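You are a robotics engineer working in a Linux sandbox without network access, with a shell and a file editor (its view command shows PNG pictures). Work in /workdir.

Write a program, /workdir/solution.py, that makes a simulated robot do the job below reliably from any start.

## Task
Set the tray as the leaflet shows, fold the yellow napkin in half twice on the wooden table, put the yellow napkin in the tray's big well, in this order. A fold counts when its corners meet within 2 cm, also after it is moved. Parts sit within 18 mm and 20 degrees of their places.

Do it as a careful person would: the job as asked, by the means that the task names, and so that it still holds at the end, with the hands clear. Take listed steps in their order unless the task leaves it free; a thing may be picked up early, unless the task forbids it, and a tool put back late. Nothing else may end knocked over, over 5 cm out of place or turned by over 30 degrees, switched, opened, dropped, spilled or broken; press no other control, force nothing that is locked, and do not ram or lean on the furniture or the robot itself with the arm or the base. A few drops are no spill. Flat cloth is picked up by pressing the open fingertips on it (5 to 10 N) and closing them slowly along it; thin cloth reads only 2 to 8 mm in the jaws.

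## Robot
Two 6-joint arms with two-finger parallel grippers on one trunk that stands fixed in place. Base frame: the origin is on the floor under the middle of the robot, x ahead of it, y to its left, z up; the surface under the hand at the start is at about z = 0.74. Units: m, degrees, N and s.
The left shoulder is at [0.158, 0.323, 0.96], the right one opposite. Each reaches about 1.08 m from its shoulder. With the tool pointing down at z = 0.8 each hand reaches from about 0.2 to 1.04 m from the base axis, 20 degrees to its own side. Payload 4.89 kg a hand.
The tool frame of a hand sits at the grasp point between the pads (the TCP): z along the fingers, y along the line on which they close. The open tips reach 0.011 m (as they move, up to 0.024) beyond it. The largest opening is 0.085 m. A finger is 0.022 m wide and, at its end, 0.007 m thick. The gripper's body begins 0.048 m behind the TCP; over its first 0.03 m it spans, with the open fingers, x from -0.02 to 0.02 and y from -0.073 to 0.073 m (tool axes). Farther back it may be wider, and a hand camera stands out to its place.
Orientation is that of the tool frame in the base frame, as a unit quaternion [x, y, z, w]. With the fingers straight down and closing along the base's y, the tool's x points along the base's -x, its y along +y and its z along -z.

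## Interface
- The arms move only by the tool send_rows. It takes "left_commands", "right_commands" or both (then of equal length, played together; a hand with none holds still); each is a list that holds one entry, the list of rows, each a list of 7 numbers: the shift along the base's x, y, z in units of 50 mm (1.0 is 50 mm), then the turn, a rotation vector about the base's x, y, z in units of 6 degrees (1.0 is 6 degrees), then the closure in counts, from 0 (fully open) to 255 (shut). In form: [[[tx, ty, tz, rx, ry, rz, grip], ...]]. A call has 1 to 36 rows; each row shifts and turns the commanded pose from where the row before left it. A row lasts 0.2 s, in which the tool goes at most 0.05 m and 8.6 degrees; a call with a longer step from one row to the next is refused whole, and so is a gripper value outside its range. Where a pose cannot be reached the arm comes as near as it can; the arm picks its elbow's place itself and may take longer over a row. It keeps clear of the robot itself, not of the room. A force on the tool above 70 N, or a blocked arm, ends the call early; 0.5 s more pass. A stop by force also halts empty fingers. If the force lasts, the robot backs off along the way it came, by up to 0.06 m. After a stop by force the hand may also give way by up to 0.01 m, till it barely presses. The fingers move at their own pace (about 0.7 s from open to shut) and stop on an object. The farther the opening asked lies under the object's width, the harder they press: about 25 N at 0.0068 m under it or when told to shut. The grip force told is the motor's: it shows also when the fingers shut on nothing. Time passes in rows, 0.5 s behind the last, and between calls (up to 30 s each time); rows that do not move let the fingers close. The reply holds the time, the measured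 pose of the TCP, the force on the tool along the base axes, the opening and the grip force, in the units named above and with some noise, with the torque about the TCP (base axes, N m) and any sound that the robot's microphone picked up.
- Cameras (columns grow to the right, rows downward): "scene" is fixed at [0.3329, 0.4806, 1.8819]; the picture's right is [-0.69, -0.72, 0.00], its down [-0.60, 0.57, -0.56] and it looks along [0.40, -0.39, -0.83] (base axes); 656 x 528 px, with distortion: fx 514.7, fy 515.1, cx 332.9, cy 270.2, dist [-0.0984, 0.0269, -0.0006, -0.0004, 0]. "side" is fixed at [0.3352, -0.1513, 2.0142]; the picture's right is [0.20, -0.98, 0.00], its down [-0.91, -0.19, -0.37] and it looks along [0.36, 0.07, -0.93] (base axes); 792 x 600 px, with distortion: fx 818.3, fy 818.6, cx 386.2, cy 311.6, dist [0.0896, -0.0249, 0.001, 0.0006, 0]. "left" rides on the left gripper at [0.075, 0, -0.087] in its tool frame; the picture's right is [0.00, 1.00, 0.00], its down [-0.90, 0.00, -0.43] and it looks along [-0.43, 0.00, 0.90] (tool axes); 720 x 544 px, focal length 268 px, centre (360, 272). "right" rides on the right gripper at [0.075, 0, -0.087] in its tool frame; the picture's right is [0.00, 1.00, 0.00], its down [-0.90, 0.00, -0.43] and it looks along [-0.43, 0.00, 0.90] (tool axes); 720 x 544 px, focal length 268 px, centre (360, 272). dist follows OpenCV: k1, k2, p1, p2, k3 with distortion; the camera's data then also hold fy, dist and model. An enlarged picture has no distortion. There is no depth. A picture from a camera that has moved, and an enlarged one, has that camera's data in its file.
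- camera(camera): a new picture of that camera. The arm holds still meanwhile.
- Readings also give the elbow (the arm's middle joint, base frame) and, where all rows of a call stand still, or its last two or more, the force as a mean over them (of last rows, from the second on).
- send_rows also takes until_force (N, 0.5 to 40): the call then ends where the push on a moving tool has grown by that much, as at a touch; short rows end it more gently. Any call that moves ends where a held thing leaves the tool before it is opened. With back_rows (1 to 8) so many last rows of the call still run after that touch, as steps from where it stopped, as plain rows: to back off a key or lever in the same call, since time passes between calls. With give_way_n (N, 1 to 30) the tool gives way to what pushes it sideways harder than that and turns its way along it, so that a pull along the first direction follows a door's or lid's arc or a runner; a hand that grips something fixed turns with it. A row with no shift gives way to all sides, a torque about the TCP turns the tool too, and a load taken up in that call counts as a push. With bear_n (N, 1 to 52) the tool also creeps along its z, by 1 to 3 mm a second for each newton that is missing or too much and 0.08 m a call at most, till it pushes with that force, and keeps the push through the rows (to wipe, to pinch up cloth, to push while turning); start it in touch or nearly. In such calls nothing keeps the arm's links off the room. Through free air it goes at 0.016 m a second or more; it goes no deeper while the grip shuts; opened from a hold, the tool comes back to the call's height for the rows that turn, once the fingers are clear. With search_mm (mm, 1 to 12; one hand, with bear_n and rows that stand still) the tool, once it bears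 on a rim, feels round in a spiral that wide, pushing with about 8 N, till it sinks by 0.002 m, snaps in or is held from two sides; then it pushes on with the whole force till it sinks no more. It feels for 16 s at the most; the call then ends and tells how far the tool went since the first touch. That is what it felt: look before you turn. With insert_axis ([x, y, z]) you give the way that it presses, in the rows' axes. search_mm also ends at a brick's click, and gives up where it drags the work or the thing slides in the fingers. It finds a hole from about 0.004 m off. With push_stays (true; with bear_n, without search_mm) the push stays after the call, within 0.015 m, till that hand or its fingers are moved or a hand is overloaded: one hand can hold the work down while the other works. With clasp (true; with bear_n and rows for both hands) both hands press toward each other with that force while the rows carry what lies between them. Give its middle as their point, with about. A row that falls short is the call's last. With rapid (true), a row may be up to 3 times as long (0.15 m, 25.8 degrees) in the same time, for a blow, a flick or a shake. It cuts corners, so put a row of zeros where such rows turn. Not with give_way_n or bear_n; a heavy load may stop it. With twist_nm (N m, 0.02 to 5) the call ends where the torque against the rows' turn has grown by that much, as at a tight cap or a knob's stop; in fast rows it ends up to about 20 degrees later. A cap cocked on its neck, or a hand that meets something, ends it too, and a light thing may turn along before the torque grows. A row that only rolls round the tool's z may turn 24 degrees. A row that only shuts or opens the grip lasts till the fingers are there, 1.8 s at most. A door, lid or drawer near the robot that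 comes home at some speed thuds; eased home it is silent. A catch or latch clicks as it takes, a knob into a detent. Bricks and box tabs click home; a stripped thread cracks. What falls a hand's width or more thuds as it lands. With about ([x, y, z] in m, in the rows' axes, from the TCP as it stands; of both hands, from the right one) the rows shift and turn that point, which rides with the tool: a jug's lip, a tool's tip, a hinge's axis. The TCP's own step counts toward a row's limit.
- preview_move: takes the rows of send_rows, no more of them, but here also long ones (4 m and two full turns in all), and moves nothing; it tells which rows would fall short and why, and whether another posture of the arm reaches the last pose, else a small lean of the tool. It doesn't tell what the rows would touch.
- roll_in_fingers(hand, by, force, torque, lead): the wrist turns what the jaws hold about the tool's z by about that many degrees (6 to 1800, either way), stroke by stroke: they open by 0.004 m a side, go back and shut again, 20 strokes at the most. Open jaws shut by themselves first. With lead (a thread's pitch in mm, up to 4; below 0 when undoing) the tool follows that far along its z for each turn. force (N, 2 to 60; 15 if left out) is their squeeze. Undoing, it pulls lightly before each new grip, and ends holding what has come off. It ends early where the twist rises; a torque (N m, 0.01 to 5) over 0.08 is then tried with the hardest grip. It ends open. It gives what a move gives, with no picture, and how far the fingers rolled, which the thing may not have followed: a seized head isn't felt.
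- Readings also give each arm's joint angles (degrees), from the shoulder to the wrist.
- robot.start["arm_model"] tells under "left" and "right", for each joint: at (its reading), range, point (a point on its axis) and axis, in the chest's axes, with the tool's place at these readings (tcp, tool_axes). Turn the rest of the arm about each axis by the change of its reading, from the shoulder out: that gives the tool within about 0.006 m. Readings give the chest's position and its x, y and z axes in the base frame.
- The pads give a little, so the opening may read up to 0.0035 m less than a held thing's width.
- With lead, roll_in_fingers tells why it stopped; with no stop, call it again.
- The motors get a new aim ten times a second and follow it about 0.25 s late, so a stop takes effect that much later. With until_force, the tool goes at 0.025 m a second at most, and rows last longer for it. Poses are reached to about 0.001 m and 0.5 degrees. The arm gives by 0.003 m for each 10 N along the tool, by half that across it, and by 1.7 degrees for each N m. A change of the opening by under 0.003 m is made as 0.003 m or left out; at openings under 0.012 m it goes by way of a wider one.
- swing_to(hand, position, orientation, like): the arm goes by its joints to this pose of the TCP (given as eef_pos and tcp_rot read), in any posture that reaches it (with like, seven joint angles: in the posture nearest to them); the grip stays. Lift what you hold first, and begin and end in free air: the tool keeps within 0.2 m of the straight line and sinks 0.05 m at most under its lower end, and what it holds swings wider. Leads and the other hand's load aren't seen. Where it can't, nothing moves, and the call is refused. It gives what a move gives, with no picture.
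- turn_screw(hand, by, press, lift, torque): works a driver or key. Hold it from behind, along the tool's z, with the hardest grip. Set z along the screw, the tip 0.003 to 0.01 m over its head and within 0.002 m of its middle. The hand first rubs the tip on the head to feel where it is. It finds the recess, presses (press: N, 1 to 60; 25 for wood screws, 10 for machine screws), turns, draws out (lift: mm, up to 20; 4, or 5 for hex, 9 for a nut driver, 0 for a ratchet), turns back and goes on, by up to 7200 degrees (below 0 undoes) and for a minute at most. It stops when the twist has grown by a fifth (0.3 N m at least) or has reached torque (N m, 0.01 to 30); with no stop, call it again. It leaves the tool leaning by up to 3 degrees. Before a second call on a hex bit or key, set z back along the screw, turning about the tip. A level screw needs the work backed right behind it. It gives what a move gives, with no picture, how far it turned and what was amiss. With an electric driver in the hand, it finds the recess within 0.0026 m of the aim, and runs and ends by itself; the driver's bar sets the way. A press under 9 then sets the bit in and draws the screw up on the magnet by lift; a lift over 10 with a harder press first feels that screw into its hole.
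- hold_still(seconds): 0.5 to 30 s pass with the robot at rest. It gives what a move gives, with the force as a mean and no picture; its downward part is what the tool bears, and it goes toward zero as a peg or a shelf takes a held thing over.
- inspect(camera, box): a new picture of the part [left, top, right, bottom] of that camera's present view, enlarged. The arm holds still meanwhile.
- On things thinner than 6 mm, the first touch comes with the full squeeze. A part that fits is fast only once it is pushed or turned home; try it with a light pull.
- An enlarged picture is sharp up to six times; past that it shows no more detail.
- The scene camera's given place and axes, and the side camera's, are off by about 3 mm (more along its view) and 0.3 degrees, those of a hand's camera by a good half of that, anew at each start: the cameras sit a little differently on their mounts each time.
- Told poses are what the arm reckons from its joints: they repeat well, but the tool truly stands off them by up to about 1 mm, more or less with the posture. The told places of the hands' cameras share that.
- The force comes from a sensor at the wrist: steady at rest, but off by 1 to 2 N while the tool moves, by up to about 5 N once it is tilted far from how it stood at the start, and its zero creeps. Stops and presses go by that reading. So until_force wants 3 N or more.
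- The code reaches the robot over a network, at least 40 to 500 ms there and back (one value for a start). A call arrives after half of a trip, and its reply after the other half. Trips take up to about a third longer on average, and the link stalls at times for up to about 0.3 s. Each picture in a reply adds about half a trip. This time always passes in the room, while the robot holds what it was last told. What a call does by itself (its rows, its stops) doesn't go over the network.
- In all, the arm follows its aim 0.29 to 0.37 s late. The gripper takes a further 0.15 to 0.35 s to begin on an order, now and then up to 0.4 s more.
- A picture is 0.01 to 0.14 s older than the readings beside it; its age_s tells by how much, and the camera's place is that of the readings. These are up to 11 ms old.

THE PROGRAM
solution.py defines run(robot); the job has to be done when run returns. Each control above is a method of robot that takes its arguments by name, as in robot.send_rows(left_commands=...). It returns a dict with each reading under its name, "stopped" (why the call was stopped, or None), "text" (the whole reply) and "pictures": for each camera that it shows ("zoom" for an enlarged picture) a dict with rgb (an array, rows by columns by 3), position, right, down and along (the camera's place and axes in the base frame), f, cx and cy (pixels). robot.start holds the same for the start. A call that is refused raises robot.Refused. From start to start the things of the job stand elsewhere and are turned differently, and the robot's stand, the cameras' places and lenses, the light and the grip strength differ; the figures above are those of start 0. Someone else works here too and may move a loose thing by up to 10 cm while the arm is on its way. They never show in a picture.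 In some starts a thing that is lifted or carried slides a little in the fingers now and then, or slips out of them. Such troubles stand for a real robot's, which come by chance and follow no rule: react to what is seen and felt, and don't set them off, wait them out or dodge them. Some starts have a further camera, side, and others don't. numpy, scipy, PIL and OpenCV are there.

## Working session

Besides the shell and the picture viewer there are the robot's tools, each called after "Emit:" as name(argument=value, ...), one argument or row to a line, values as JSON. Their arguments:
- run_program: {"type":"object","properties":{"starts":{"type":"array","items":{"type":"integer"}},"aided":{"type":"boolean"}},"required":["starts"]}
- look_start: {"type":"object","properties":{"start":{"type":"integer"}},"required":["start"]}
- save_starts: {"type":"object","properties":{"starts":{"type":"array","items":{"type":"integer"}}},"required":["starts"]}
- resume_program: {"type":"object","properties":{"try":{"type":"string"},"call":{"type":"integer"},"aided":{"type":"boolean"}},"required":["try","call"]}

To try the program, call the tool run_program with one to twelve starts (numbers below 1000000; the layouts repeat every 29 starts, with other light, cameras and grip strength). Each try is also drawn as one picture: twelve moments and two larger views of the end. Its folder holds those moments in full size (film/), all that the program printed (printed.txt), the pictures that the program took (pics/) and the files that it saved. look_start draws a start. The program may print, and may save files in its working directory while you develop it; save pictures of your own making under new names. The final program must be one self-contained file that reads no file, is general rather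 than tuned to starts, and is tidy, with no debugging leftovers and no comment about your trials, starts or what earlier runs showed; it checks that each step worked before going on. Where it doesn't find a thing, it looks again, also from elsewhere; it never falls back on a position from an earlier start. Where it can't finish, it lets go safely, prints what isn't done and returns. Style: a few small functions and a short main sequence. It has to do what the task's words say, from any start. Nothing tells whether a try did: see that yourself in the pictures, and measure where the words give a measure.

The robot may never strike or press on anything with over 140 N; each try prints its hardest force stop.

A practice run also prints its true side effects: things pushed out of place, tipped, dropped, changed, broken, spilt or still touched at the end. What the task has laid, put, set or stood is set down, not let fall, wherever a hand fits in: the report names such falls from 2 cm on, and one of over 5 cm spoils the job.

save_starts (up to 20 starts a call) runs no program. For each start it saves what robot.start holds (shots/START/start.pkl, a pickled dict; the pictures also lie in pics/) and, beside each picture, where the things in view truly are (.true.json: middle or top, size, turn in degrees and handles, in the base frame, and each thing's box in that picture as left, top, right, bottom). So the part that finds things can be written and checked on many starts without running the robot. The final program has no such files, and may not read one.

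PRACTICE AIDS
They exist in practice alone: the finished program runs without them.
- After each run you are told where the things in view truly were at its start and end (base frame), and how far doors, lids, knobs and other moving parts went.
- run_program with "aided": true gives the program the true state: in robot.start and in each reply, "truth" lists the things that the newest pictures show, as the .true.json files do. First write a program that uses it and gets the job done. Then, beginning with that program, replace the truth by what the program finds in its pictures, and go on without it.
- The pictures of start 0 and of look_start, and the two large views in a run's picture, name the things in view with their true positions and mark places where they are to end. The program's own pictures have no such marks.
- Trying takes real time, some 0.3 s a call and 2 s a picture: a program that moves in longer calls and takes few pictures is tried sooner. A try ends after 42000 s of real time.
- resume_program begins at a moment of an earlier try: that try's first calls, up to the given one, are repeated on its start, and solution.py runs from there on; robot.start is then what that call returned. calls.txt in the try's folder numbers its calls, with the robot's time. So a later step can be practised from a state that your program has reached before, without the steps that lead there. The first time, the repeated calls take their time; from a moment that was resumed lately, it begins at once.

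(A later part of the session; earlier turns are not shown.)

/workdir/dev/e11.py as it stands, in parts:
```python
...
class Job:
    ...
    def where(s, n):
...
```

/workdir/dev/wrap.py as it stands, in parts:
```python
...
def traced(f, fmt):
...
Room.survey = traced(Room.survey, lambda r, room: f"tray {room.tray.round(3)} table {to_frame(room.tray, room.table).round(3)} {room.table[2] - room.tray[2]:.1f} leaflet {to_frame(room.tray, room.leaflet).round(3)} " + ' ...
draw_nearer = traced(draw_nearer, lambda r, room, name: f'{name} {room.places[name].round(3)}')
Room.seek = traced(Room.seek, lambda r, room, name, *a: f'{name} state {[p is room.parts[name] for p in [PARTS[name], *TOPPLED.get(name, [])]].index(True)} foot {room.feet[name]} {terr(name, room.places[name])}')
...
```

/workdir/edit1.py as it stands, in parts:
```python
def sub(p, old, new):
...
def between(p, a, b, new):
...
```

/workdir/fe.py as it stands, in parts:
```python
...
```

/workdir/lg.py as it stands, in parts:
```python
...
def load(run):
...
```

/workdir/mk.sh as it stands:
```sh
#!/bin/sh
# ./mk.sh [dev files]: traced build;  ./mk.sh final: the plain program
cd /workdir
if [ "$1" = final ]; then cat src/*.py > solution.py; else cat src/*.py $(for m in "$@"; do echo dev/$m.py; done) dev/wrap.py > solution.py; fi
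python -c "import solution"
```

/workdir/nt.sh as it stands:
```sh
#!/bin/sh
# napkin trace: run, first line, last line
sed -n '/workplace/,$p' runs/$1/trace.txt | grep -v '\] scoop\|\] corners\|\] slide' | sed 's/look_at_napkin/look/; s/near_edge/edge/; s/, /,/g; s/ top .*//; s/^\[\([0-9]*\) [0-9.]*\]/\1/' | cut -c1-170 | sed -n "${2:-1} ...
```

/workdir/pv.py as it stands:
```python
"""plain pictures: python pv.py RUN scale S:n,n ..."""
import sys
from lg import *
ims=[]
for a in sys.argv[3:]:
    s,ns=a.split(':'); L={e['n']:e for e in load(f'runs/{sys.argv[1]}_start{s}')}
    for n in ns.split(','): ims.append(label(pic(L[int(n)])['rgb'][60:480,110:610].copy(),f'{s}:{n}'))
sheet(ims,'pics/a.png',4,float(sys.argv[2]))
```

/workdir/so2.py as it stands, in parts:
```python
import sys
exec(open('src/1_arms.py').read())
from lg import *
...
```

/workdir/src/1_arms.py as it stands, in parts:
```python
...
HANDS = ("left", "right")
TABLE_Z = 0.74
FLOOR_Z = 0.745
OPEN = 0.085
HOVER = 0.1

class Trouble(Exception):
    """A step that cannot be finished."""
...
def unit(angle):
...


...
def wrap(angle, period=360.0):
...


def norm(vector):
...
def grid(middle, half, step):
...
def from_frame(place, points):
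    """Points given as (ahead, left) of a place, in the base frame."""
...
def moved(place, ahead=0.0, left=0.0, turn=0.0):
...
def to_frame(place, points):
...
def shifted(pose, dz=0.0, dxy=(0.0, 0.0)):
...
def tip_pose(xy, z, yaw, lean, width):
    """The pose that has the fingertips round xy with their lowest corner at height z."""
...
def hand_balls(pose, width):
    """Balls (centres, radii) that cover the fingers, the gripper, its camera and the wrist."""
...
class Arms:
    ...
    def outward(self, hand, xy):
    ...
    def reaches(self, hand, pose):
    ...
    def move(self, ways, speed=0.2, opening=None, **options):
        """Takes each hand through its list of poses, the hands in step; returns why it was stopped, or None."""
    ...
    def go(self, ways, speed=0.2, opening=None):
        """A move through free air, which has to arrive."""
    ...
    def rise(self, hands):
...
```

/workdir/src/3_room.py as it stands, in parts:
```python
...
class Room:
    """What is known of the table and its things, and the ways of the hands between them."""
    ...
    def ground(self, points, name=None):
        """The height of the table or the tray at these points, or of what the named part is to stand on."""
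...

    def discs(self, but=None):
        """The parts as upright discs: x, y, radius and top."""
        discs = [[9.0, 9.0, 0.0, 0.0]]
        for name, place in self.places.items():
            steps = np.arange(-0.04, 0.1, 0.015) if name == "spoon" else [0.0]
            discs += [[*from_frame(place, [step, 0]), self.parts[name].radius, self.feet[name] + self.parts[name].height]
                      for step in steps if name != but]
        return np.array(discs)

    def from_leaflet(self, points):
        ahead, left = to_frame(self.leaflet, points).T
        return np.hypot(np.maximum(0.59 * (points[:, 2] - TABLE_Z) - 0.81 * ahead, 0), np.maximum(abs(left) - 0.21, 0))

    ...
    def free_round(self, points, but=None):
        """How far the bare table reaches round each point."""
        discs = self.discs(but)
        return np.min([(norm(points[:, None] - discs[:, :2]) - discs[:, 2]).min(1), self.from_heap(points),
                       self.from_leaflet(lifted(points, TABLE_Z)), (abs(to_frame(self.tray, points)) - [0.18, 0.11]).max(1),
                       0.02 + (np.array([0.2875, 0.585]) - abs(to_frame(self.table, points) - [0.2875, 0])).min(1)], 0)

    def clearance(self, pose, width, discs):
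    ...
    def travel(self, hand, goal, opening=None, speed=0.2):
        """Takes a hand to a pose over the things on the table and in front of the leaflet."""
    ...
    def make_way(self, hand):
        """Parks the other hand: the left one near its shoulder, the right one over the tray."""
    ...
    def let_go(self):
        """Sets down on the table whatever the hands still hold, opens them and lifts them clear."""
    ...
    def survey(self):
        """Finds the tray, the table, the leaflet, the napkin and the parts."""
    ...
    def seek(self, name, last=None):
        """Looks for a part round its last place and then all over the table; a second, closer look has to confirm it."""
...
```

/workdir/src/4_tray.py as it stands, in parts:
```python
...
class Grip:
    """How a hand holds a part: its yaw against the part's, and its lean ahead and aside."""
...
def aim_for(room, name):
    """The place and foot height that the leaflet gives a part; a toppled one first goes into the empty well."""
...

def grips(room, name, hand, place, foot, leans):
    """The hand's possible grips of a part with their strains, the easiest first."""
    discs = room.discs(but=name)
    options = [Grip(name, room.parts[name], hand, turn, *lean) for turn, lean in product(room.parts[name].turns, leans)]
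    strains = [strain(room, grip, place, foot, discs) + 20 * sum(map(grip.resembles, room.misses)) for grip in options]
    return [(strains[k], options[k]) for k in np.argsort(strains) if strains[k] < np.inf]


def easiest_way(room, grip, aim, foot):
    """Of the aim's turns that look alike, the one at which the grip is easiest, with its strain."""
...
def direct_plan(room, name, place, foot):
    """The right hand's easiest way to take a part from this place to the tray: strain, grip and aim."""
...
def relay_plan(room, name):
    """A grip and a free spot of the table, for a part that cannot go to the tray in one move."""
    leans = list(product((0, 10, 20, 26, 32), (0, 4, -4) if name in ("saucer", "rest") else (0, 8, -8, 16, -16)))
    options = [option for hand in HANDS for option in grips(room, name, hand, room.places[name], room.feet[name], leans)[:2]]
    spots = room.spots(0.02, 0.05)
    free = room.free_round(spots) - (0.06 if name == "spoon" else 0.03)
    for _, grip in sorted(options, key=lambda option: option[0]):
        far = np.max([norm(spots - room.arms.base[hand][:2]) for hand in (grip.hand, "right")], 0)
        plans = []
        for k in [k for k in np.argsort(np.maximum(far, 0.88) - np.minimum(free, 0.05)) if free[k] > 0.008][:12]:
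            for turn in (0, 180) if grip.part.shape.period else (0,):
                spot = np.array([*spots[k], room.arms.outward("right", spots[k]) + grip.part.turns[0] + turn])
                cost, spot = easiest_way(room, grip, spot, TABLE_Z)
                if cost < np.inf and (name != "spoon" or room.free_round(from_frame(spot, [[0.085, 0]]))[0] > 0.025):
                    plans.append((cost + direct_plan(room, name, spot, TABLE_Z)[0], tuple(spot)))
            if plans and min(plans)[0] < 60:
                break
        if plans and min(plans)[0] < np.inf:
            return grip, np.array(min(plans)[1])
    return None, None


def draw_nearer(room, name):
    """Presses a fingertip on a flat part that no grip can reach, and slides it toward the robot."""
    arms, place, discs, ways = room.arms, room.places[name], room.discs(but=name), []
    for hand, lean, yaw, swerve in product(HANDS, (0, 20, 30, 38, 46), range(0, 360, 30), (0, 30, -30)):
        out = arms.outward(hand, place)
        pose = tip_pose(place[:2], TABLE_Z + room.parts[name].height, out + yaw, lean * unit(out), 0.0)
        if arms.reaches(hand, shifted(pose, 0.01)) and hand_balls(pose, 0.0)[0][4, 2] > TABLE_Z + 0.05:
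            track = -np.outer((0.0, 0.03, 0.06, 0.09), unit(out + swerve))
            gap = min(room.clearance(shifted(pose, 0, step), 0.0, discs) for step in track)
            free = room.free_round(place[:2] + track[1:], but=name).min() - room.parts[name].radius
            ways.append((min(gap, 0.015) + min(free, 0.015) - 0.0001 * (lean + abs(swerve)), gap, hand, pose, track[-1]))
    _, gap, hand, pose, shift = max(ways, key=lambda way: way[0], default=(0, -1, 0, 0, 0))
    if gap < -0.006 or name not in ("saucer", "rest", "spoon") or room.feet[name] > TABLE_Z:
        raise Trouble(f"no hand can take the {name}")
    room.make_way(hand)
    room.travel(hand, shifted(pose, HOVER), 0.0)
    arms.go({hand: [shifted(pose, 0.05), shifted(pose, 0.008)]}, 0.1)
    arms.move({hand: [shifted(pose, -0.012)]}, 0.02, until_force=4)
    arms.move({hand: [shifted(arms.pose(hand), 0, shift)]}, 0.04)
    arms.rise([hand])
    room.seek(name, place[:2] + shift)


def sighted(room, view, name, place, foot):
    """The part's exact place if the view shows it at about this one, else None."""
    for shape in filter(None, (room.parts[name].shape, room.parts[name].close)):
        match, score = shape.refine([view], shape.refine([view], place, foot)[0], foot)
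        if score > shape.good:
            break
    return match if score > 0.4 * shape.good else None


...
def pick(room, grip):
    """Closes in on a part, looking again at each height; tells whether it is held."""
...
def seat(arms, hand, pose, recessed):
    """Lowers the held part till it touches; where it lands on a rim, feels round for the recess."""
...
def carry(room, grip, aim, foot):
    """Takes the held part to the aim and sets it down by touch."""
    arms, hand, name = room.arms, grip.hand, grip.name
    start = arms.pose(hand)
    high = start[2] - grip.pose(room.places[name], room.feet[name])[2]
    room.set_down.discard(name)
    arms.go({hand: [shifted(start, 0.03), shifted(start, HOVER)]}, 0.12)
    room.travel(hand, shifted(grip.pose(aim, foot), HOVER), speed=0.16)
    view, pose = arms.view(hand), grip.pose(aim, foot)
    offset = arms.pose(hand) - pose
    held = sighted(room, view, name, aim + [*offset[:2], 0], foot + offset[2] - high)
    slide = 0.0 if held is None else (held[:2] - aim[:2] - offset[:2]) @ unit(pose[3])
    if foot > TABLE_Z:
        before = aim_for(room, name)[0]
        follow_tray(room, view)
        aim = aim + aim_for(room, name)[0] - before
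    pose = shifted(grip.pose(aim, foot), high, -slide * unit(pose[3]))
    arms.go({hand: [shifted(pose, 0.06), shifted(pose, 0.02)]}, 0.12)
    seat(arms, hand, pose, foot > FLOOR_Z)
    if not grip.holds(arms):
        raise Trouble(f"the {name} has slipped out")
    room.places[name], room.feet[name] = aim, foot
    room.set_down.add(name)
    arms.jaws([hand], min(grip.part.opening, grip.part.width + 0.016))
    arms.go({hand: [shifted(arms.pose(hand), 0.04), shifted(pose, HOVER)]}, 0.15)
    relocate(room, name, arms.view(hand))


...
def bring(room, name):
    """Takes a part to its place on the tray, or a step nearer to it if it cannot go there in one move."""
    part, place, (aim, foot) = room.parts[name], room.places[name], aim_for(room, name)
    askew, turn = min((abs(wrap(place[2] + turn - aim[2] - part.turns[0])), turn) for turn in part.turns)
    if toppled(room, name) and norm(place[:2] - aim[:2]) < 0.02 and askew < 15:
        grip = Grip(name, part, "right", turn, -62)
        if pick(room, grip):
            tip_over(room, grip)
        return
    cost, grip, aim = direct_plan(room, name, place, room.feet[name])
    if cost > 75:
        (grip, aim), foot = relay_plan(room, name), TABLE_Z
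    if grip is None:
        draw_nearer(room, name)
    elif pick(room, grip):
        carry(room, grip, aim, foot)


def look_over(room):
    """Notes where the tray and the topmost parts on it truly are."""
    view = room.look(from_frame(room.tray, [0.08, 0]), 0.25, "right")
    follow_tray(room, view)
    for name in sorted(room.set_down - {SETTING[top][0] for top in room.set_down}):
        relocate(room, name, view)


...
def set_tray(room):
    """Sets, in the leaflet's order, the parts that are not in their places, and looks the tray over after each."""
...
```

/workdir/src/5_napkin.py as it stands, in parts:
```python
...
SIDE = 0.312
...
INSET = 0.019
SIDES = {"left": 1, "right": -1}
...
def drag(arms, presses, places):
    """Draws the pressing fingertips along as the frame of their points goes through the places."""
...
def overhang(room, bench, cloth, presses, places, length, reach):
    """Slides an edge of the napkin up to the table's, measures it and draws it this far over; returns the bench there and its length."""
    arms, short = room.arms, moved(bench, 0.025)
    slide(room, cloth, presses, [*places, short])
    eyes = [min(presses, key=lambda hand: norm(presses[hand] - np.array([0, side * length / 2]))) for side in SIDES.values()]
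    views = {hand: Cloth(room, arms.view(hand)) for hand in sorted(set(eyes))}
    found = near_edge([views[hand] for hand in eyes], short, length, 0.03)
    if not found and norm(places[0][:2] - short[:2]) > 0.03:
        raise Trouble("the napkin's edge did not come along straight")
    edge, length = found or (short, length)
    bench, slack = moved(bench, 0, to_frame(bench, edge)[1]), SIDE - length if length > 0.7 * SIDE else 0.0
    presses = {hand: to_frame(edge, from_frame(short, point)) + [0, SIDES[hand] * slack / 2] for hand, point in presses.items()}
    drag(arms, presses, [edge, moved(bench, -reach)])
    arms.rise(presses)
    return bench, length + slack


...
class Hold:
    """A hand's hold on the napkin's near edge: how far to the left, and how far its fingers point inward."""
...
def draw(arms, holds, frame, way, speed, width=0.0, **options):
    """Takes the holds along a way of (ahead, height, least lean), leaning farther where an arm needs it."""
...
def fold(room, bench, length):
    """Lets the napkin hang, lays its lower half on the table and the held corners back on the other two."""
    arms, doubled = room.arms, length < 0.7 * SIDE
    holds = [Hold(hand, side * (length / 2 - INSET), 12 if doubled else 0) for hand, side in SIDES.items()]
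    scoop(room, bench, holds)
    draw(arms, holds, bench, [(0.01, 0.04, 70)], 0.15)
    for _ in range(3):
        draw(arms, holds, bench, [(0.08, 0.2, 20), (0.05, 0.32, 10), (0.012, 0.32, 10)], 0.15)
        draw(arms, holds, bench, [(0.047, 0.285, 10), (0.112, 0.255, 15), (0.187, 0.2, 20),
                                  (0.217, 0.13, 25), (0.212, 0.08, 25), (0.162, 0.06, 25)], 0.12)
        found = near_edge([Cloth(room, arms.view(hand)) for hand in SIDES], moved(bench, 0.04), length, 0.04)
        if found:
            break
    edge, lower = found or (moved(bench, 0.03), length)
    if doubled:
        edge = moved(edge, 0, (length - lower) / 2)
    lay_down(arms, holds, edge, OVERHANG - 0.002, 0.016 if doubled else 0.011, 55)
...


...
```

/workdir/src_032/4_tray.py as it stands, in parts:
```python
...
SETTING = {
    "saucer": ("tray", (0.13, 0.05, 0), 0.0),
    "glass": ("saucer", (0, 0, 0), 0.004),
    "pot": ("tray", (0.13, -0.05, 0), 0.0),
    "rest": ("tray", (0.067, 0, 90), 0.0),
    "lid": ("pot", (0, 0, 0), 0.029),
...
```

View /workdir/runs/037_start7/film.png

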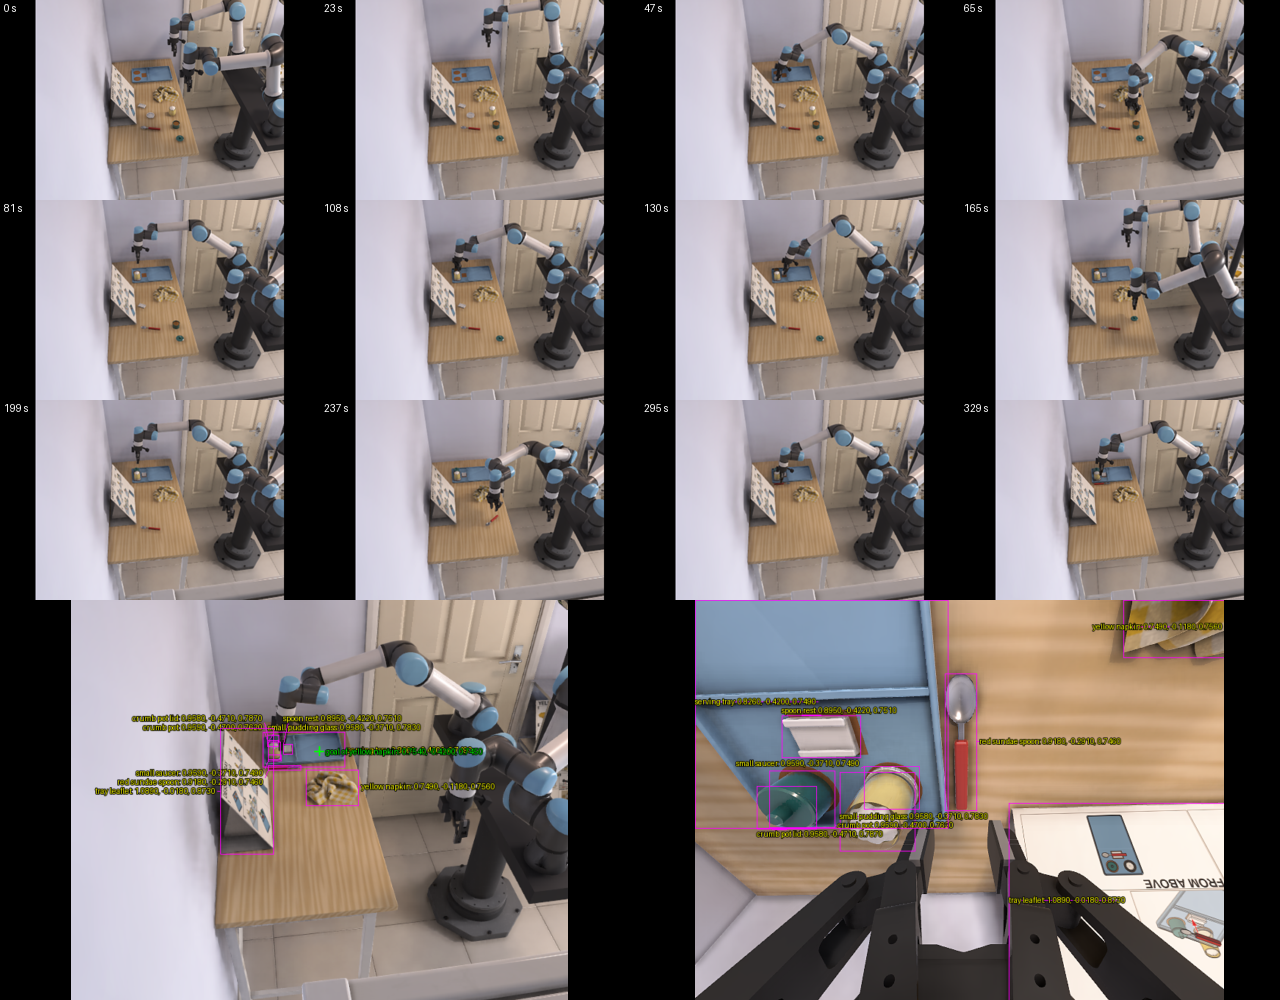

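```bash
cd /workdir; sed -n 33,52p runs/037_start17/calls.txt | cut -c1-220; python pv.py 037 1 17:34,38,47,53; grep -h "RETRY\|STOP\|heard" runs/037_start1[0145]/trace.txt | cut -c1-150; python fe.py 037
```

```text
33 56.7 s send_rows
34 56.8 s camera
35 59.0 s send_rows
36 61.2 s send_rows
37 66.2 s send_rows
38 66.3 s camera
39 67.9 s send_rows
40 68.8 s send_rows
41 69.5 s send_rows
42 71.7 s send_rows
43 73.0 s send_rows
44 75.2 s send_rows
45 75.3 s camera
46 78.1 s send_rows
47 82.0 s send_rows
48 82.1 s camera
49 86.2 s send_rows
50 88.9 s send_rows
51 89.0 s camera
52 90.4 s send_rows
037_start10 f1 [[-2,-2],[-1,-1]] | f2 top [[-3,-7],[1,-8]] bot [4,2] | well spread u5 v7
037_start11 f1 [[12,-1],[1,-3]] | f2 top [[4,8],[-1,-4]] bot [-6,5] | well spread u13 v10
037_start14 f1 [[4,-12],[8,0]] | f2 top [[19,0],[7,-5]] bot [0,12] | well spread u8 v22
037_start15 f1 [[5,-3],[0,8]] | f2 top [[6,6],[2,0]] bot [3,1] | well spread u6 v11
037_start17 
037_start7 Traceback (most recent call last):
  File "/workdir/pv.py", line 7, in <module>
    for n in ns.split(','): ims.append(label(pic(L[int(n)])['rgb'][60:480,110:610].copy(),f'{s}:{n}'))
                                                 ~^^^^^^^^
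KeyError: 47
```

```bash
cd /workdir; python pv.py 037 1 17:34,38,45,53; ./nt.sh 037_start14 1 20
```

```text
157 workplace [0,50,0]
160 look 0 [198,-13,-1] [212,198] 0.81 C [[259,35,1],[303,-36,12],[238,-119,1],[114,90,1]] 03:155 12:106 01:84 32:243 02:156 13:227
171 look 0 [266,152,39] [301,290] 0.65 C [[271,59,1],[256,-39,1],[56,172,1],[304,347,2]] 03:290 12:291 01:99 32:304 02:243 13:389
181 edge [17,47,0] 290 [[257,61,1],[322,-43,1],[16,-99,1],[20,195,1]]
191 held [[242,79,1],[294,-68,1],[-18,-103,6],[-21,188,7]] [1.5,1.5]
196 edge [26,58,-1] 312 [[29,213,1],[19,-97,1],[155,-105,73],[155,186,76]]
203 look 1 [98,54,0] [156,314] 0.97 C [[23,214,1],[19,-97,1],[27,-97,2],[27,202,5]] 03:13 12:8 01:311 32:299 02:311 13:299
213 edge [21,50,-1] 156 [[22,-25,1],[332,-32,1],[333,-24,2],[34,-20,5]]
223 held [[-16,-26,4],[297,-23,1],[298,-15,2],[-6,-21,1]] [2.4,2.0]
228 edge [22,60,-1] 151 [[159,-28,68],[16,-14,1],[17,-3,1],[164,-23,58]]
235 look 2 [98,59,0] [160,160] 0.96 C [[23,-15,2],[16,-16,1],[16,-4,1],[35,-10,5]] 03:13 12:12 01:7 32:20 02:13 13:20
244 edge [24,57,-1] 157 [[31,-24,2],[24,-25,1],[24,-13,1],[42,-19,5]]
252 held [[-17,-23,7],[-23,-24,9],[-24,-13,6],[-6,-19,5]] [85.1,4.0]
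262 look 2 [156,-326,1] [166,168] 0.95 C [[76,-255,7],[74,-245,7],[82,-245,6],[81,-267,10]] 03:13 12:8 01:10 32:22 02:12 13:23
264 sighted glass err 0.6 foot 0.749 tilt 0 shift 0.0 score 0.65 foot 0.749
264 sighted lid err 0.7 foot 0.774 tilt 0 shift 0.0 score 0.74 foot 0.774
264 sighted spoon err 0.3/-1 foot 0.754 tilt 0 shift 0.0 score 0.67 foot 0.754
264 real 1837
```

View /workdir/pics/a.png

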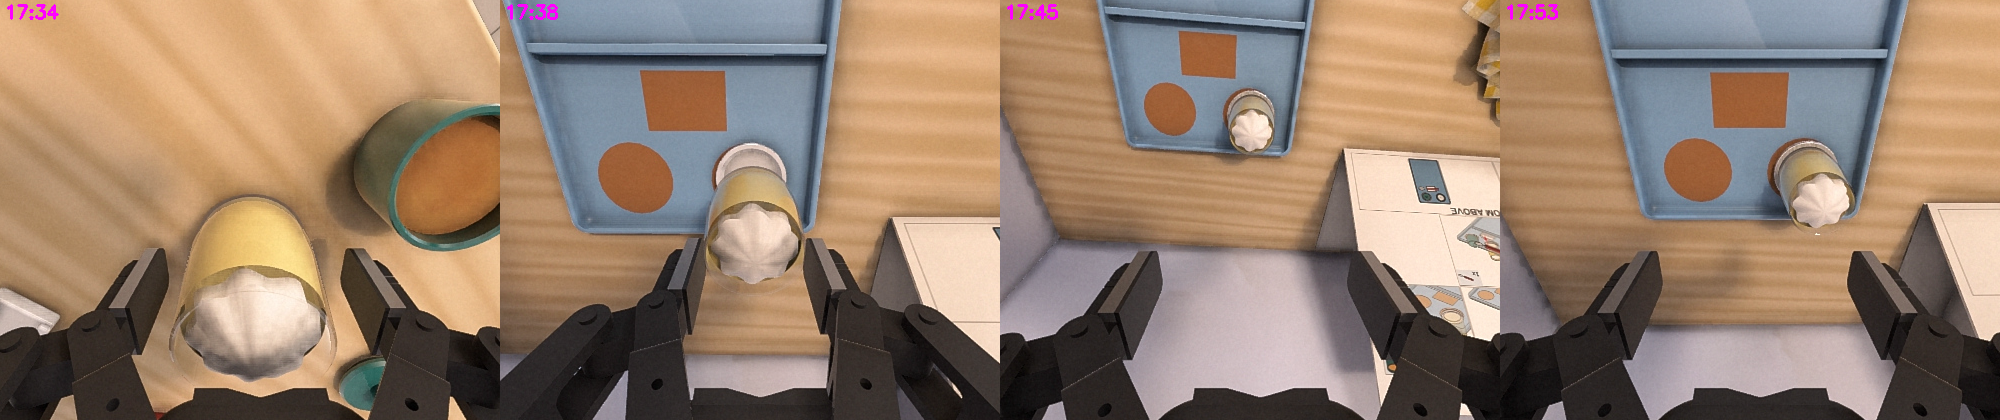

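```bash
cd /workdir; cat > fd.py <<'E'
"""fold error decomposition"""
import sys,re,ast,glob,numpy as np
for d in sorted(sum((glob.glob(f'runs/{r}_*') for r in sys.argv[1:]),[])):
    seq=[]
    for l in open(d+'/trace.txt'):
        m=re.search(r'(\[\[.*?\]\])',l)
        if not m: continue
        C=np.array(ast.literal_eval(m.group(1)))
        if 'near_edge' in l:
            e=re.search(r'near_edge (\[.*?\]) (\d+)',l)
            seq.append(('e',C,(ast.literal_eval(e.group(1)),int(e.group(2))) if e and 'NONE' not in l else None))
        elif '] held' in l: seq.append(('h',C,None))
        elif 'look_at_napkin' in l: seq.append(('l',C,l.split('look_at_napkin ')[1][0]))
    for i,(k,C,x) in enumerate(seq):
        if k!='h' or i+2>=len(seq) or seq[i+1][0]!='e' or seq[i-1][2] is None: continue
        j=i+1
        while seq[j][0]=='e' and j+1<len(seq): j+=1
        if seq[j-1][2] is None: continue
        (e0,L0),(e1,L1),F,E0=seq[i-1][2],seq[j-1][2],seq[j][1],seq[i-1][1]
        top=sorted(np.argsort(C[:,0])[:2],key=lambda i:-C[i,1]); bot=sorted([i for i in range(4) if i not in top],key=lambda i:-F[i,1])
        f=lambda a: str(np.round(a).astype(int).tolist()).replace(' ','')
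        if L0>250:
            print(d[5:],'F1 len',L0,'meas-err',f(E0[top,:2]-[[e0[0],e0[1]+L0/2],[e0[0],e0[1]-L0/2]]),'held',f(C[top,:2]-[[-18,e0[1]+156],[-18,e0[1]-156]]),'low len',L1,f(F[bot,:2]-[[e1[0],e1[1]+156],[e1[0],e1[1]-156]]),'top',f(F[top,:2]-[[e1[0],e1[1]+156],[e1[0],e1[1]-156]]))
        else:
            print(d[5:],'   F2 len',L0,'meas-err',f(E0[top,:2]-[e0[0],e0[1]-L0/2]),'held',f(C[top,:2]-[-18,e0[1]-L0/2]),'low len',L1,f(F[bot,:2]-[e1[0],e1[1]-L1/2]),'top',f(F[top,:2]-[e1[0],e1[1]-L1/2]))
E
python fd.py 027 032 037 | sort -k2,2 -s
```

```text
027_start1    F2 len 157 meas-err [[-2,0],[1,-2]] held [[-7,0],[-5,0]] low len 145 [[4,0],[2,0]] top [[2,-6],[6,-8]]
027_start12    F2 len 157 meas-err [[1,2],[-2,4]] held [[-7,22],[-11,20]] low len 147 [[8,6],[5,2]] top [[2,2],[3,0]]
027_start18    F2 len 162 meas-err [[3,6],[4,6]] held [[-3,22],[-1,20]] low len 147 [[-8,2],[2,2]] top [[0,-6],[2,-8]]
027_start3    F2 len 154 meas-err [[5,0],[6,-1]] held [[-5,17],[-4,16]] low len 147 [[4,6],[-3,0]] top [[3,-10],[1,-12]]
027_start4    F2 len 161 meas-err [[4,4],[1,2]] held [[-4,6],[-7,2]] low len 155 [[-2,0],[-1,-2]] top [[3,2],[0,0]]
027_start6    F2 len 169 meas-err [[0,14],[1,0]] held [[-7,12],[-4,-6]] low len 151 [[1,6],[-8,-4]] top [[3,8],[-3,-10]]
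027_start9    F2 len 163 meas-err [[-1,12],[-2,2]] held [[-7,4],[-6,-6]] low len 149 [[-1,2],[6,-2]] top [[2,0],[0,-6]]
032_start0    F2 len 157 meas-err [[4,6],[1,2]] held [[2,4],[-1,0]] low len 151 [[-2,0],[0,-2]] top [[5,4],[0,0]]
032_start18    F2 len 158 meas-err [[1,12],[5,4]] held [[1,7],[4,0]] low len 151 [[3,2],[-2,-2]] top [[3,6],[3,-2]]
032_start2    F2 len 161 meas-err [[1,8],[2,4]] held [[-2,8],[-1,4]] low len 150 [[1,0],[8,-1]] top [[1,8],[4,4]]
032_start3    F2 len 152 meas-err [[8,5],[8,-2]] held [[1,0],[0,-6]] low len 152 [[2,10],[-1,1]] top [[6,-2],[2,-8]]
032_start5    F2 len 158 meas-err [[1,7],[2,3]] held [[-3,6],[-2,1]] low len 155 [[1,6],[4,0]] top [[6,4],[5,0]]
032_start6    F2 len 159 meas-err [[3,6],[4,4]] held [[-4,6],[-3,0]] low len 155 [[-2,8],[1,-2]] top [[3,4],[3,0]]
037_start10    F2 len 154 meas-err [[-3,1],[-1,-2]] held [[1,0],[2,-2]] low len 151 [[2,4],[-2,2]] top [[-3,-4],[1,-4]]
037_start11    F2 len 156 meas-err [[2,9],[0,-3]] held [[1,10],[0,-4]] low len 155 [[-5,4],[1,-2]] top [[2,8],[-3,-4]]
037_start14    F2 len 156 meas-err [[13,8],[1,3]] held [[12,7],[2,2]] low len 151 [[-6,12],[-6,0]] top [[13,6],[1,0]]
037_start15    F2 len 155 meas-err [[8,6],[4,2]] held [[5,2],[2,-4]] low len 151 [[3,-4],[0,-4]] top [[7,2],[3,-4]]
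027_start1 F1 len 302 meas-err [[1,1],[-2,-4]] held [[-8,-6],[-11,-3]] low len 312 [[-1,-1],[0,2]] top [[-2,-4],[-1,-1]]
027_start12 F1 len 306 meas-err [[1,1],[-2,0]] held [[-7,0],[-8,7]] low len 310 [[6,0],[0,4]] top [[5,2],[-2,5]]
027_start18 F1 len 309 meas-err [[3,2],[-2,0]] held [[-6,1],[-14,11]] low len 315 [[0,0],[4,0]] top [[-2,-1],[2,7]]
027_start3 F1 len 317 meas-err [[2,2],[-3,0]] held [[-13,-6],[-12,1]] low len 311 [[0,-1],[-2,3]] top [[0,-1],[-1,2]]
027_start4 F1 len 306 meas-err [[5,0],[-3,-1]] held [[-6,-6],[-7,0]] low len 308 [[0,-2],[-3,3]] top [[2,-4],[0,-2]]
027_start6 F1 len 308 meas-err [[0,-1],[2,-1]] held [[-7,-9],[0,0]] low len 310 [[-5,-2],[-5,0]] top [[4,-5],[5,2]]
027_start9 F1 len 313 meas-err [[-1,0],[-2,-2]] held [[1,-3],[-8,6]] low len 300 [[-6,-4],[10,5]] top [[3,-3],[8,3]]
032_start0 F1 len 314 meas-err [[1,-1],[-3,0]] held [[-6,-5],[-2,0]] low len 310 [[-3,-2],[-1,0]] top [[0,-5],[-1,-1]]
032_start18 F1 len 301 meas-err [[4,6],[0,0]] held [[4,7],[-2,5]] low len 313 [[-1,1],[3,1]] top [[5,6],[3,3]]
032_start2 F1 len 300 meas-err [[2,6],[0,-1]] held [[-4,1],[-3,3]] low len 314 [[1,1],[4,4]] top [[-4,0],[6,1]]
032_start3 F1 len 312 meas-err [[4,4],[1,0]] held [[-5,-1],[-5,2]] low len 314 [[-4,0],[-3,4]] top [[2,-1],[2,3]]
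032_start5 F1 len 305 meas-err [[1,0],[-1,0]] held [[-5,0],[-14,10]] low len 306 [[-11,0],[7,2]] top [[-7,1],[4,4]]
032_start6 F1 len 313 meas-err [[4,-2],[-3,-2]] held [[-2,-4],[-3,-1]] low len 300 [[-3,-6],[11,11]] top [[0,-4],[5,-3]]
037_start10 F1 len 304 meas-err [[1,3],[0,-2]] held [[0,0],[0,3]] low len 315 [[2,1],[-1,1]] top [[0,-1],[-2,0]]
037_start11 F1 len 306 meas-err [[4,2],[2,-2]] held [[-2,-3],[-2,0]] low len 312 [[-6,-1],[-3,2]] top [[6,-2],[-2,-1]]
037_start14 F1 len 290 meas-err [[3,3],[-1,-1]] held [[-3,-15],[0,6]] low len 312 [[-3,0],[-7,1]] top [[1,-12],[1,1]]
037_start15 F1 len 308 meas-err [[6,-1],[-8,-1]] held [[-2,-5],[-2,11]] low len 309 [[-2,-2],[3,1]] top [[3,-5],[3,9]]
```

```bash
cd /workdir; python - <<'E'
from lg import *
for s in (14,15):
    print(s,[(e['n'],e['cam'][0],e['tag'].split('<')[1]) for e in load(f'runs/037_start{s}') if e['n']>155])
E
python pv.py 037 1 14:180,181,191,195,196,203,223,228
```

```text
14 [(157, 'l', 'workplace'), (160, 'r', 'look_at_napkin'), (163, 'l', 'genexpr>'), (169, 'l', 'look_at_napkin'), (171, 'l', 'look_at_napkin'), (174, 'l', 'genexpr>'), (175, 'r', 'genexpr>'), (180, 'l', 'halve'), (181, 'r', 'halve'), (191, 'r', ''), (195, 'l', 'halve'), (196, 'r', 'halve'), (203, 'l', 'look_at_napkin'), (206, 'l', 'genexpr>'), (207, 'r', 'genexpr>'), (213, 'l', 'quarter'), (223, 'r', ''), (227, 'l', 'quarter'), (228, 'r', 'quarter'), (235, 'l', 'look_at_napkin'), (238, 'r', 'lay_in_well'), (240, 'r', 'genexpr>'), (244, 'r', 'lay_in_well'), (252, 'r', ''), (262, 'r', 'look_at_napkin'), (264, 'r', 'look_over')]
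15 [(157, 'l', 'g'), (159, 'l', 'g'), (163, 'l', 'g'), (169, 'l', 'g'), (172, 'r', 'g'), (174, 'r', 'g'), (176, 'r', 'g'), (180, 'r', 'g'), (186, 'r', 'g'), (188, 'r', 'look_over'), (191, 'l', 'workplace'), (194, 'r', 'look_at_napkin'), (197, 'l', 'genexpr>'), (203, 'l', 'look_at_napkin'), (205, 'l', 'look_at_napkin'), (208, 'l', 'genexpr>'), (209, 'r', 'genexpr>'), (214, 'l', 'halve'), (215, 'r', 'halve'), (225, 'r', ''), (229, 'l', 'halve'), (230, 'r', 'halve'), (237, 'l', 'look_at_napkin'), (240, 'l', 'genexpr>'), (241, 'r', 'genexpr>'), (247, 'l', 'quarter'), (257, 'r', ''), (261, 'l', 'quarter'), (262, 'r', 'quarter'), (269, 'l', 'look_at_napkin'), (272, 'r', 'lay_in_well'), (274, 'r', 'genexpr>'), (278, 'r', 'lay_in_well'), (286, 'r', ''), (296, 'r', 'look_at_napkin'), (298, 'r', 'look_over')]
```

View /workdir/pics/a.png

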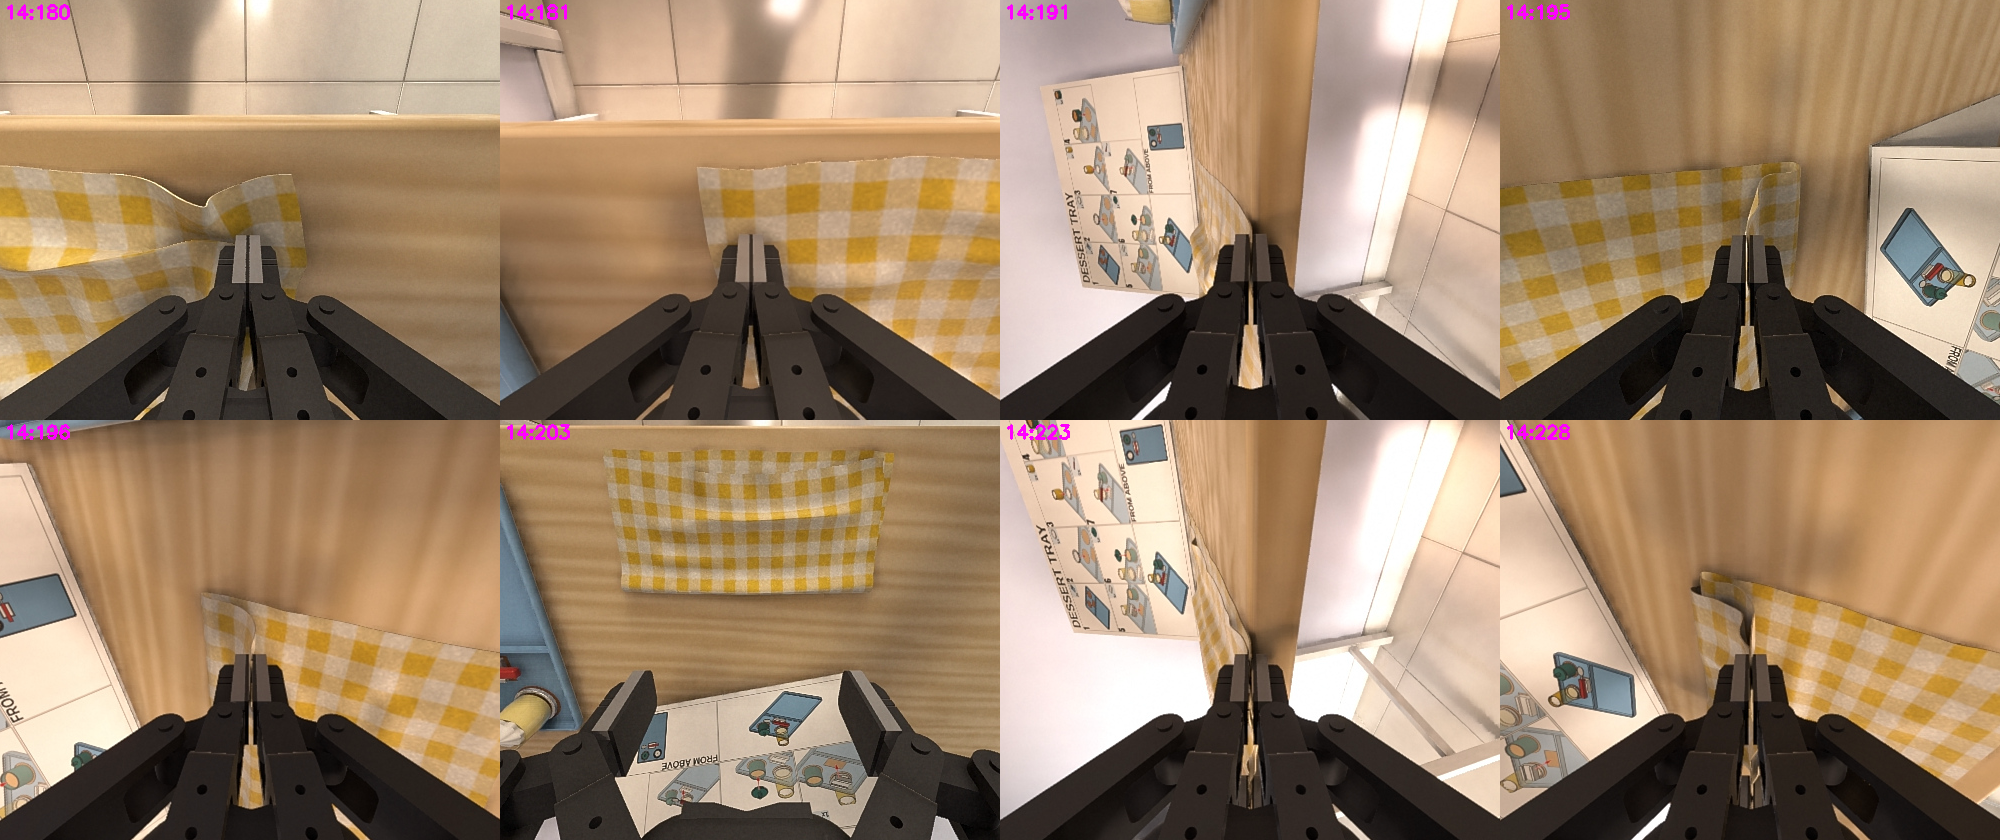

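```bash
cd /workdir; cp -r src src_037; python - <<'E'
from edit1 import sub, between
p='src/5_napkin.py'
sub(p,'''    bench, slack = moved(bench, 0, to_frame(bench, edge)[1]), SIDE - length if length > 0.7 * SIDE else 0.0
    presses = {hand: to_frame(edge, from_frame(short, point)) + [0, SIDES[hand] * slack / 2] for hand, point in presses.items()}
    drag(arms, presses, [edge, moved(bench, -reach)])
    arms.rise(presses)
    return bench, length + slack
''','''    bench = moved(bench, 0, to_frame(bench, edge)[1])
    drag(arms, {hand: to_frame(edge, from_frame(short, point)) for hand, point in presses.items()}, [edge, moved(bench, -reach)])
    arms.rise(presses)
    return bench, length
''')
sub(p,'''    draw(arms, holds, bench, [(0.01, 0.04, 70)], 0.15)
    for _ in range(3):
''','''    draw(arms, holds, bench, [(0.01, 0.04, 70)], 0.15)
    if not doubled:
        length = max(length, SIDE - 0.003)
        holds = [Hold(hand, side * (length / 2 - INSET), 0) for hand, side in SIDES.items()]
    for _ in range(3):
''')
sub(p,'"""Lets the napkin hang, lays its lower half','"""Lets the napkin hang from its stretched edge, lays its lower half')

p='src/3_room.py'
between(p,'    def discs(self, but=None):','    def from_leaflet','''    def discs_of(self, name):
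        """A part as upright discs: x, y, radius and top."""
        steps = np.arange(-0.04, 0.1, 0.015) if name == "spoon" else [0.0]
        return np.array([[*from_frame(self.places[name], [step, 0]), self.parts[name].radius, self.feet[name] + self.parts[name].height]
                         for step in steps])

    def discs(self, but=None):
        return np.concatenate([[[9.0, 9.0, 0.0, 0.0]], *(self.discs_of(name) for name in self.places if name != but)])

    def from_rims(self, points):
        """How far these points lie from the tray's rim and from the wall of its big well."""
        ahead, left = to_frame(self.tray, points).T
        outside = np.maximum(abs(ahead) - 0.178, abs(left) - 0.108)
        return np.minimum(abs(outside), np.where(outside < 0, abs(ahead - 0.036), 1.0)) - 0.002

''')
sub(p,'''        """How far the bare table reaches round each point."""''','''        """How far the bare table, or the bare floor of the tray, reaches round each point."""''')
sub(p,'''(abs(to_frame(self.tray, points)) - [0.18, 0.11]).max(1),
''','''self.from_rims(points),
''')

p='src/4_tray.py'
sub(p,'''def grips(room, name, hand, place, foot, leans):
    """The hand's possible grips of a part with their strains, the easiest first."""
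    discs = room.discs(but=name)
    options = [Grip(name, room.parts[name], hand, turn, *lean) for turn, lean in product(room.parts[name].turns, leans)]
''','''def meets_rim(room, grip, place, foot):
    """Whether an open fingertip would come down on a rim of the tray."""
    tips = list(product((-0.009, 0, 0.009), np.array([-1, 1]) * (grip.part.opening / 2 + 0.003)))
    frame = moved(place, grip.part.ahead, 0, grip.turn)
    return foot + grip.part.tips < RIM_Z and room.from_rims(from_frame(frame, tips)).min() < 0.005


def grips(room, name, hand, place, foot, leans):
    """The hand's possible grips of a part with their strains, the easiest first."""
    discs = room.discs(but=name)
    options = [Grip(name, room.parts[name], hand, turn, *lean) for turn, lean in product(room.parts[name].turns, leans)]
    options = [grip for grip in options if not meets_rim(room, grip, place, foot)]
''')
sub(p,'''    spots = room.spots(0.02, 0.05)
''','''    spots = room.spots(0.02, 0.05)
    spots = spots[room.ground(spots) == TABLE_Z]
''')
between(p,'def draw_nearer(room, name):','def sighted','''def freer_place(room, name):
    """The shift that slides a part away from what hems it in, and nearer to the robot if it lies far out."""
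    body, shifts = room.discs_of(name), grid(np.zeros(2), 0.09, 0.015)
    shifts = shifts[(norm(shifts) > 0.02) & (norm(shifts) < 0.1)]
    points = body[:, :2] + np.linspace(0, 1, 7)[1:, None, None, None] * shifts[:, None]
    gaps = (room.free_round(points.reshape(-1, 2), but=name).reshape(points.shape[:3]) - body[:, 2]).min(2)
    far = np.min([norm(room.places[name][:2] + shifts - base[:2]) for base in room.arms.base.values()], 0)
    return shifts[np.argmax(3 * np.minimum(gaps.min(0), 0.004) + np.minimum(gaps[-1], 0.03) - np.maximum(far, 0.88) - 0.1 * norm(shifts))]


def slide_free(room, name):
    """Presses a fingertip on a low part that no grip can take, and slides it to where one can."""
    arms, place, discs, shift, ways = room.arms, room.places[name], room.discs(but=name), freer_place(room, name), []
    spot, top = from_frame(place, [room.parts[name].ahead, 0]), room.feet[name] + room.parts[name].height
    for hand, lean, yaw in product(HANDS, (0, 20, 30, 38, 46), range(0, 360, 30)):
        out = arms.outward(hand, place)
        pose = tip_pose(spot, top, out + yaw, lean * unit(out), 0.0)
        if arms.reaches(hand, shifted(pose, 0.01)) and hand_balls(pose, 0.0)[0][4, 2] > TABLE_Z + 0.05:
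            gap = min(room.clearance(shifted(pose, 0, share * shift), 0.0, discs) for share in np.linspace(0, 1, 4))
            ways.append((min(gap, 0.015) - 0.0001 * lean, gap, hand, pose))
    _, gap, hand, pose = max(ways, key=lambda way: way[0], default=(0, -1, 0, 0))
    if gap < -0.006 or name in ("glass", "pot"):
        raise Trouble(f"no hand can take the {name}")
    room.make_way(hand)
    room.travel(hand, shifted(pose, HOVER), 0.0)
    arms.go({hand: [shifted(pose, 0.05), shifted(pose, 0.008)]}, 0.1)
    arms.move({hand: [shifted(pose, -0.012)]}, 0.02, until_force=4)
    arms.move({hand: [shifted(arms.pose(hand), 0, shift)]}, 0.025, until_force=15)
    arms.rise([hand])
    room.misses.clear()
    room.seek(name, place[:2] + shift)


''')
sub(p,'''    if grip is None:
        draw_nearer(room, name)
''','''    if grip is None or (len(room.misses) > 3 and name not in ("glass", "pot")):
        slide_free(room, name)
''')
sub(p,'''    arms.go({hand: [shifted(pose, 0.06), shifted(pose, 0.02)]}, 0.12)
    seat(''','''    if arms.move({hand: [shifted(pose, 0.08), shifted(pose, 0.015)]}, 0.025, until_force=6):
        raise Trouble(f"the {name} has touched down too early")
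    seat(''')
sub(p,'''    for name in sorted(room.set_down - {SETTING[top][0] for top in room.set_down}):
''','''    for name in sorted(room.set_down - {SETTING[top][0] for top in room.places if room.feet[top] > FLOOR_Z}):
''')
sub('src/1_arms.py','FLOOR_Z = 0.745\n','FLOOR_Z = 0.745\nRIM_Z = 0.758\n')
sub('dev/wrap.py','draw_nearer = traced(draw_nearer,','slide_free = traced(slide_free,')
E
./mk.sh; grep -n "" runs/037_start7/calls.txt | sed -n 143,155p; cat geo.py | head -40
```

```text
143:143 244.0 s send_rows
144:144 245.8 s send_rows
145:145 250.4 s send_rows
146:146 251.4 s send_rows
147:147 255.8 s send_rows
148:148 256.0 s camera
149:149 258.2 s send_rows
150:150 258.4 s camera
151:151 260.4 s send_rows
152:152 260.6 s camera
153:153 263.2 s send_rows
154:154 263.5 s camera
155:155 265.2 s send_rows
import numpy as np, cv2, json, pickle
def load(f):
    p={k:(np.array(v) if isinstance(v,list) else v) for k,v in json.load(open(f.replace('.png','.json'))).items()}
    p['rgb']=cv2.imread(f)[...,::-1].copy(); return p
def project(p,P):
    d=np.asarray(P,float)-p['position']; z=d@p['along']
    x=d@p['right']/z; y=d@p['down']/z
    if 'dist' in p:
        k1,k2,p1,p2,k3=p['dist']; r=x*x+y*y; g=1+k1*r+k2*r*r+k3*r**3
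        x,y=x*g+2*p1*x*y+p2*(r+2*x*x), y*g+p1*(r+2*y*y)+2*p2*x*y
    return np.stack([p['f']*x+p['cx'],p.get('fy',p['f'])*y+p['cy']],-1)
def ortho(p,c,yaw,w,h,res,z):
    # up = table's forward (yaw), right = to the right
    f=np.array([np.cos(yaw),np.sin(yaw),0]); r=np.array([np.sin(yaw),-np.cos(yaw),0])
    u=(np.arange(int(w/res))-int(w/res)/2)*res; v=(np.arange(int(h/res))-int(h/res)/2)*res
    P=np.array([c[0],c[1],z])+u[None,:,None]*r-v[:,None,None]*f
    uv=project(p,P).astype(np.float32)
    return cv2.remap(p['rgb'],uv[...,0],uv[...,1],cv2.INTER_CUBIC)
```

```bash
cd /workdir; ls dev; cat dev/m7.py; sed -n 1,3p runs/037_start7/trace.txt | cut -c1-250
```

```text
cl.py
core.py
e1.py
e10.py
e11.py
e2.py
e3.py
e4.py
e5.py
e6.py
e7.py
e8.py
e9.py
lib0.py
lib4.py
lib5.py
m1.py
m2.py
m3.py
m4.py
m5.py
m6.py
m7.py
napkin_026.py
napkin_sweep.py
vis.py
wrap.py

from dataclasses import replace
_toppled, _tip, FORCE, TIPS = toppled, tip_over, [0], []
def toppled(room, name): return FORCE[0] or _toppled(room, name)
def tip_over(room, grip):
    TIPS.append(grip.name)
    try: _tip(room, grip)
    finally: SPY.say('tipped', grip.name, SPY.T[NAMES[grip.name]]['tilt'], to_frame(room.tray, SPY.T[NAMES[grip.name]]['centre']).round(3))
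def force(room, name, part):
    FORCE[0] = 1
    for _ in range(3):
        if norm(room.places[name][:2] - aim_for(room, name)[0][:2]) > .03: bring(room, name)
    FORCE[0] = 0
    room.parts[name] = part; room.places[name][2] = room.tray[2] + 100
    g = Grip(name, part, 'right', 0, -62)
    if pick(room, g): tip_over(room, g)
def run(robot):
    room = Room(robot); room.survey()
    room.seek('lid', from_frame(room.tray, [WELL, 0]))
    SETTING['lid'] = ('tray', (.13, -.05, 0), 0.); bring(room, 'lid')
    for k in range(4):
        try: force(room, 'saucer', replace(PARTS['saucer'], tips=.001))
        except Trouble as t: SPY.say(t); return
[9 15.8] survey tray [ 0.824 -0.421  0.057] table [-0.223  0.334] -0.4 leaflet [0.172 0.395] glass err 0.9 saucer err 2.7 pot err 1.7 rest err 0.5/-1 lid err 1.3 spoon err 2.5/0
[12 28.2] sighted saucer err 2.9 foot 0.74 tilt 0 shift 3.4 score 0.86 foot 0.740
[14 31.0] sighted saucer err 0.6 foot 0.74 tilt 0 shift 3.4 score 0.63 foot 0.740
```

```bash
cd /workdir; cat > dev/m8.py <<'E'

def run(robot):
    room = Room(robot); room.let_go(); room.survey()
    for name in list(SETTING)[:5]:
        room.places[name], room.feet[name] = aim_for(room, name); room.set_down.add(name)
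    set_tray(room)
    # the spoon against the well's wall, the rest in the well's corner
    for name, spot in (("spoon", (0.016, -0.01, 90)),):
        room.set_down.discard(name)
        cost, grip, _ = direct_plan(room, name, room.places[name], room.feet[name])
        aim = easiest_way(room, grip, moved(room.tray, -0.03, -0.01, -90), FLOOR_Z)[1]
        if pick(room, grip): carry(room, grip, aim, FLOOR_Z)
        keep = freer_place
        globals()['freer_place'] = lambda room, name: 0.052 * unit(room.tray[2])
        slide_free(room, name)
        globals()['freer_place'] = keep
        set_tray(room)
E
./mk.sh m8
```

```text
(no output)
```

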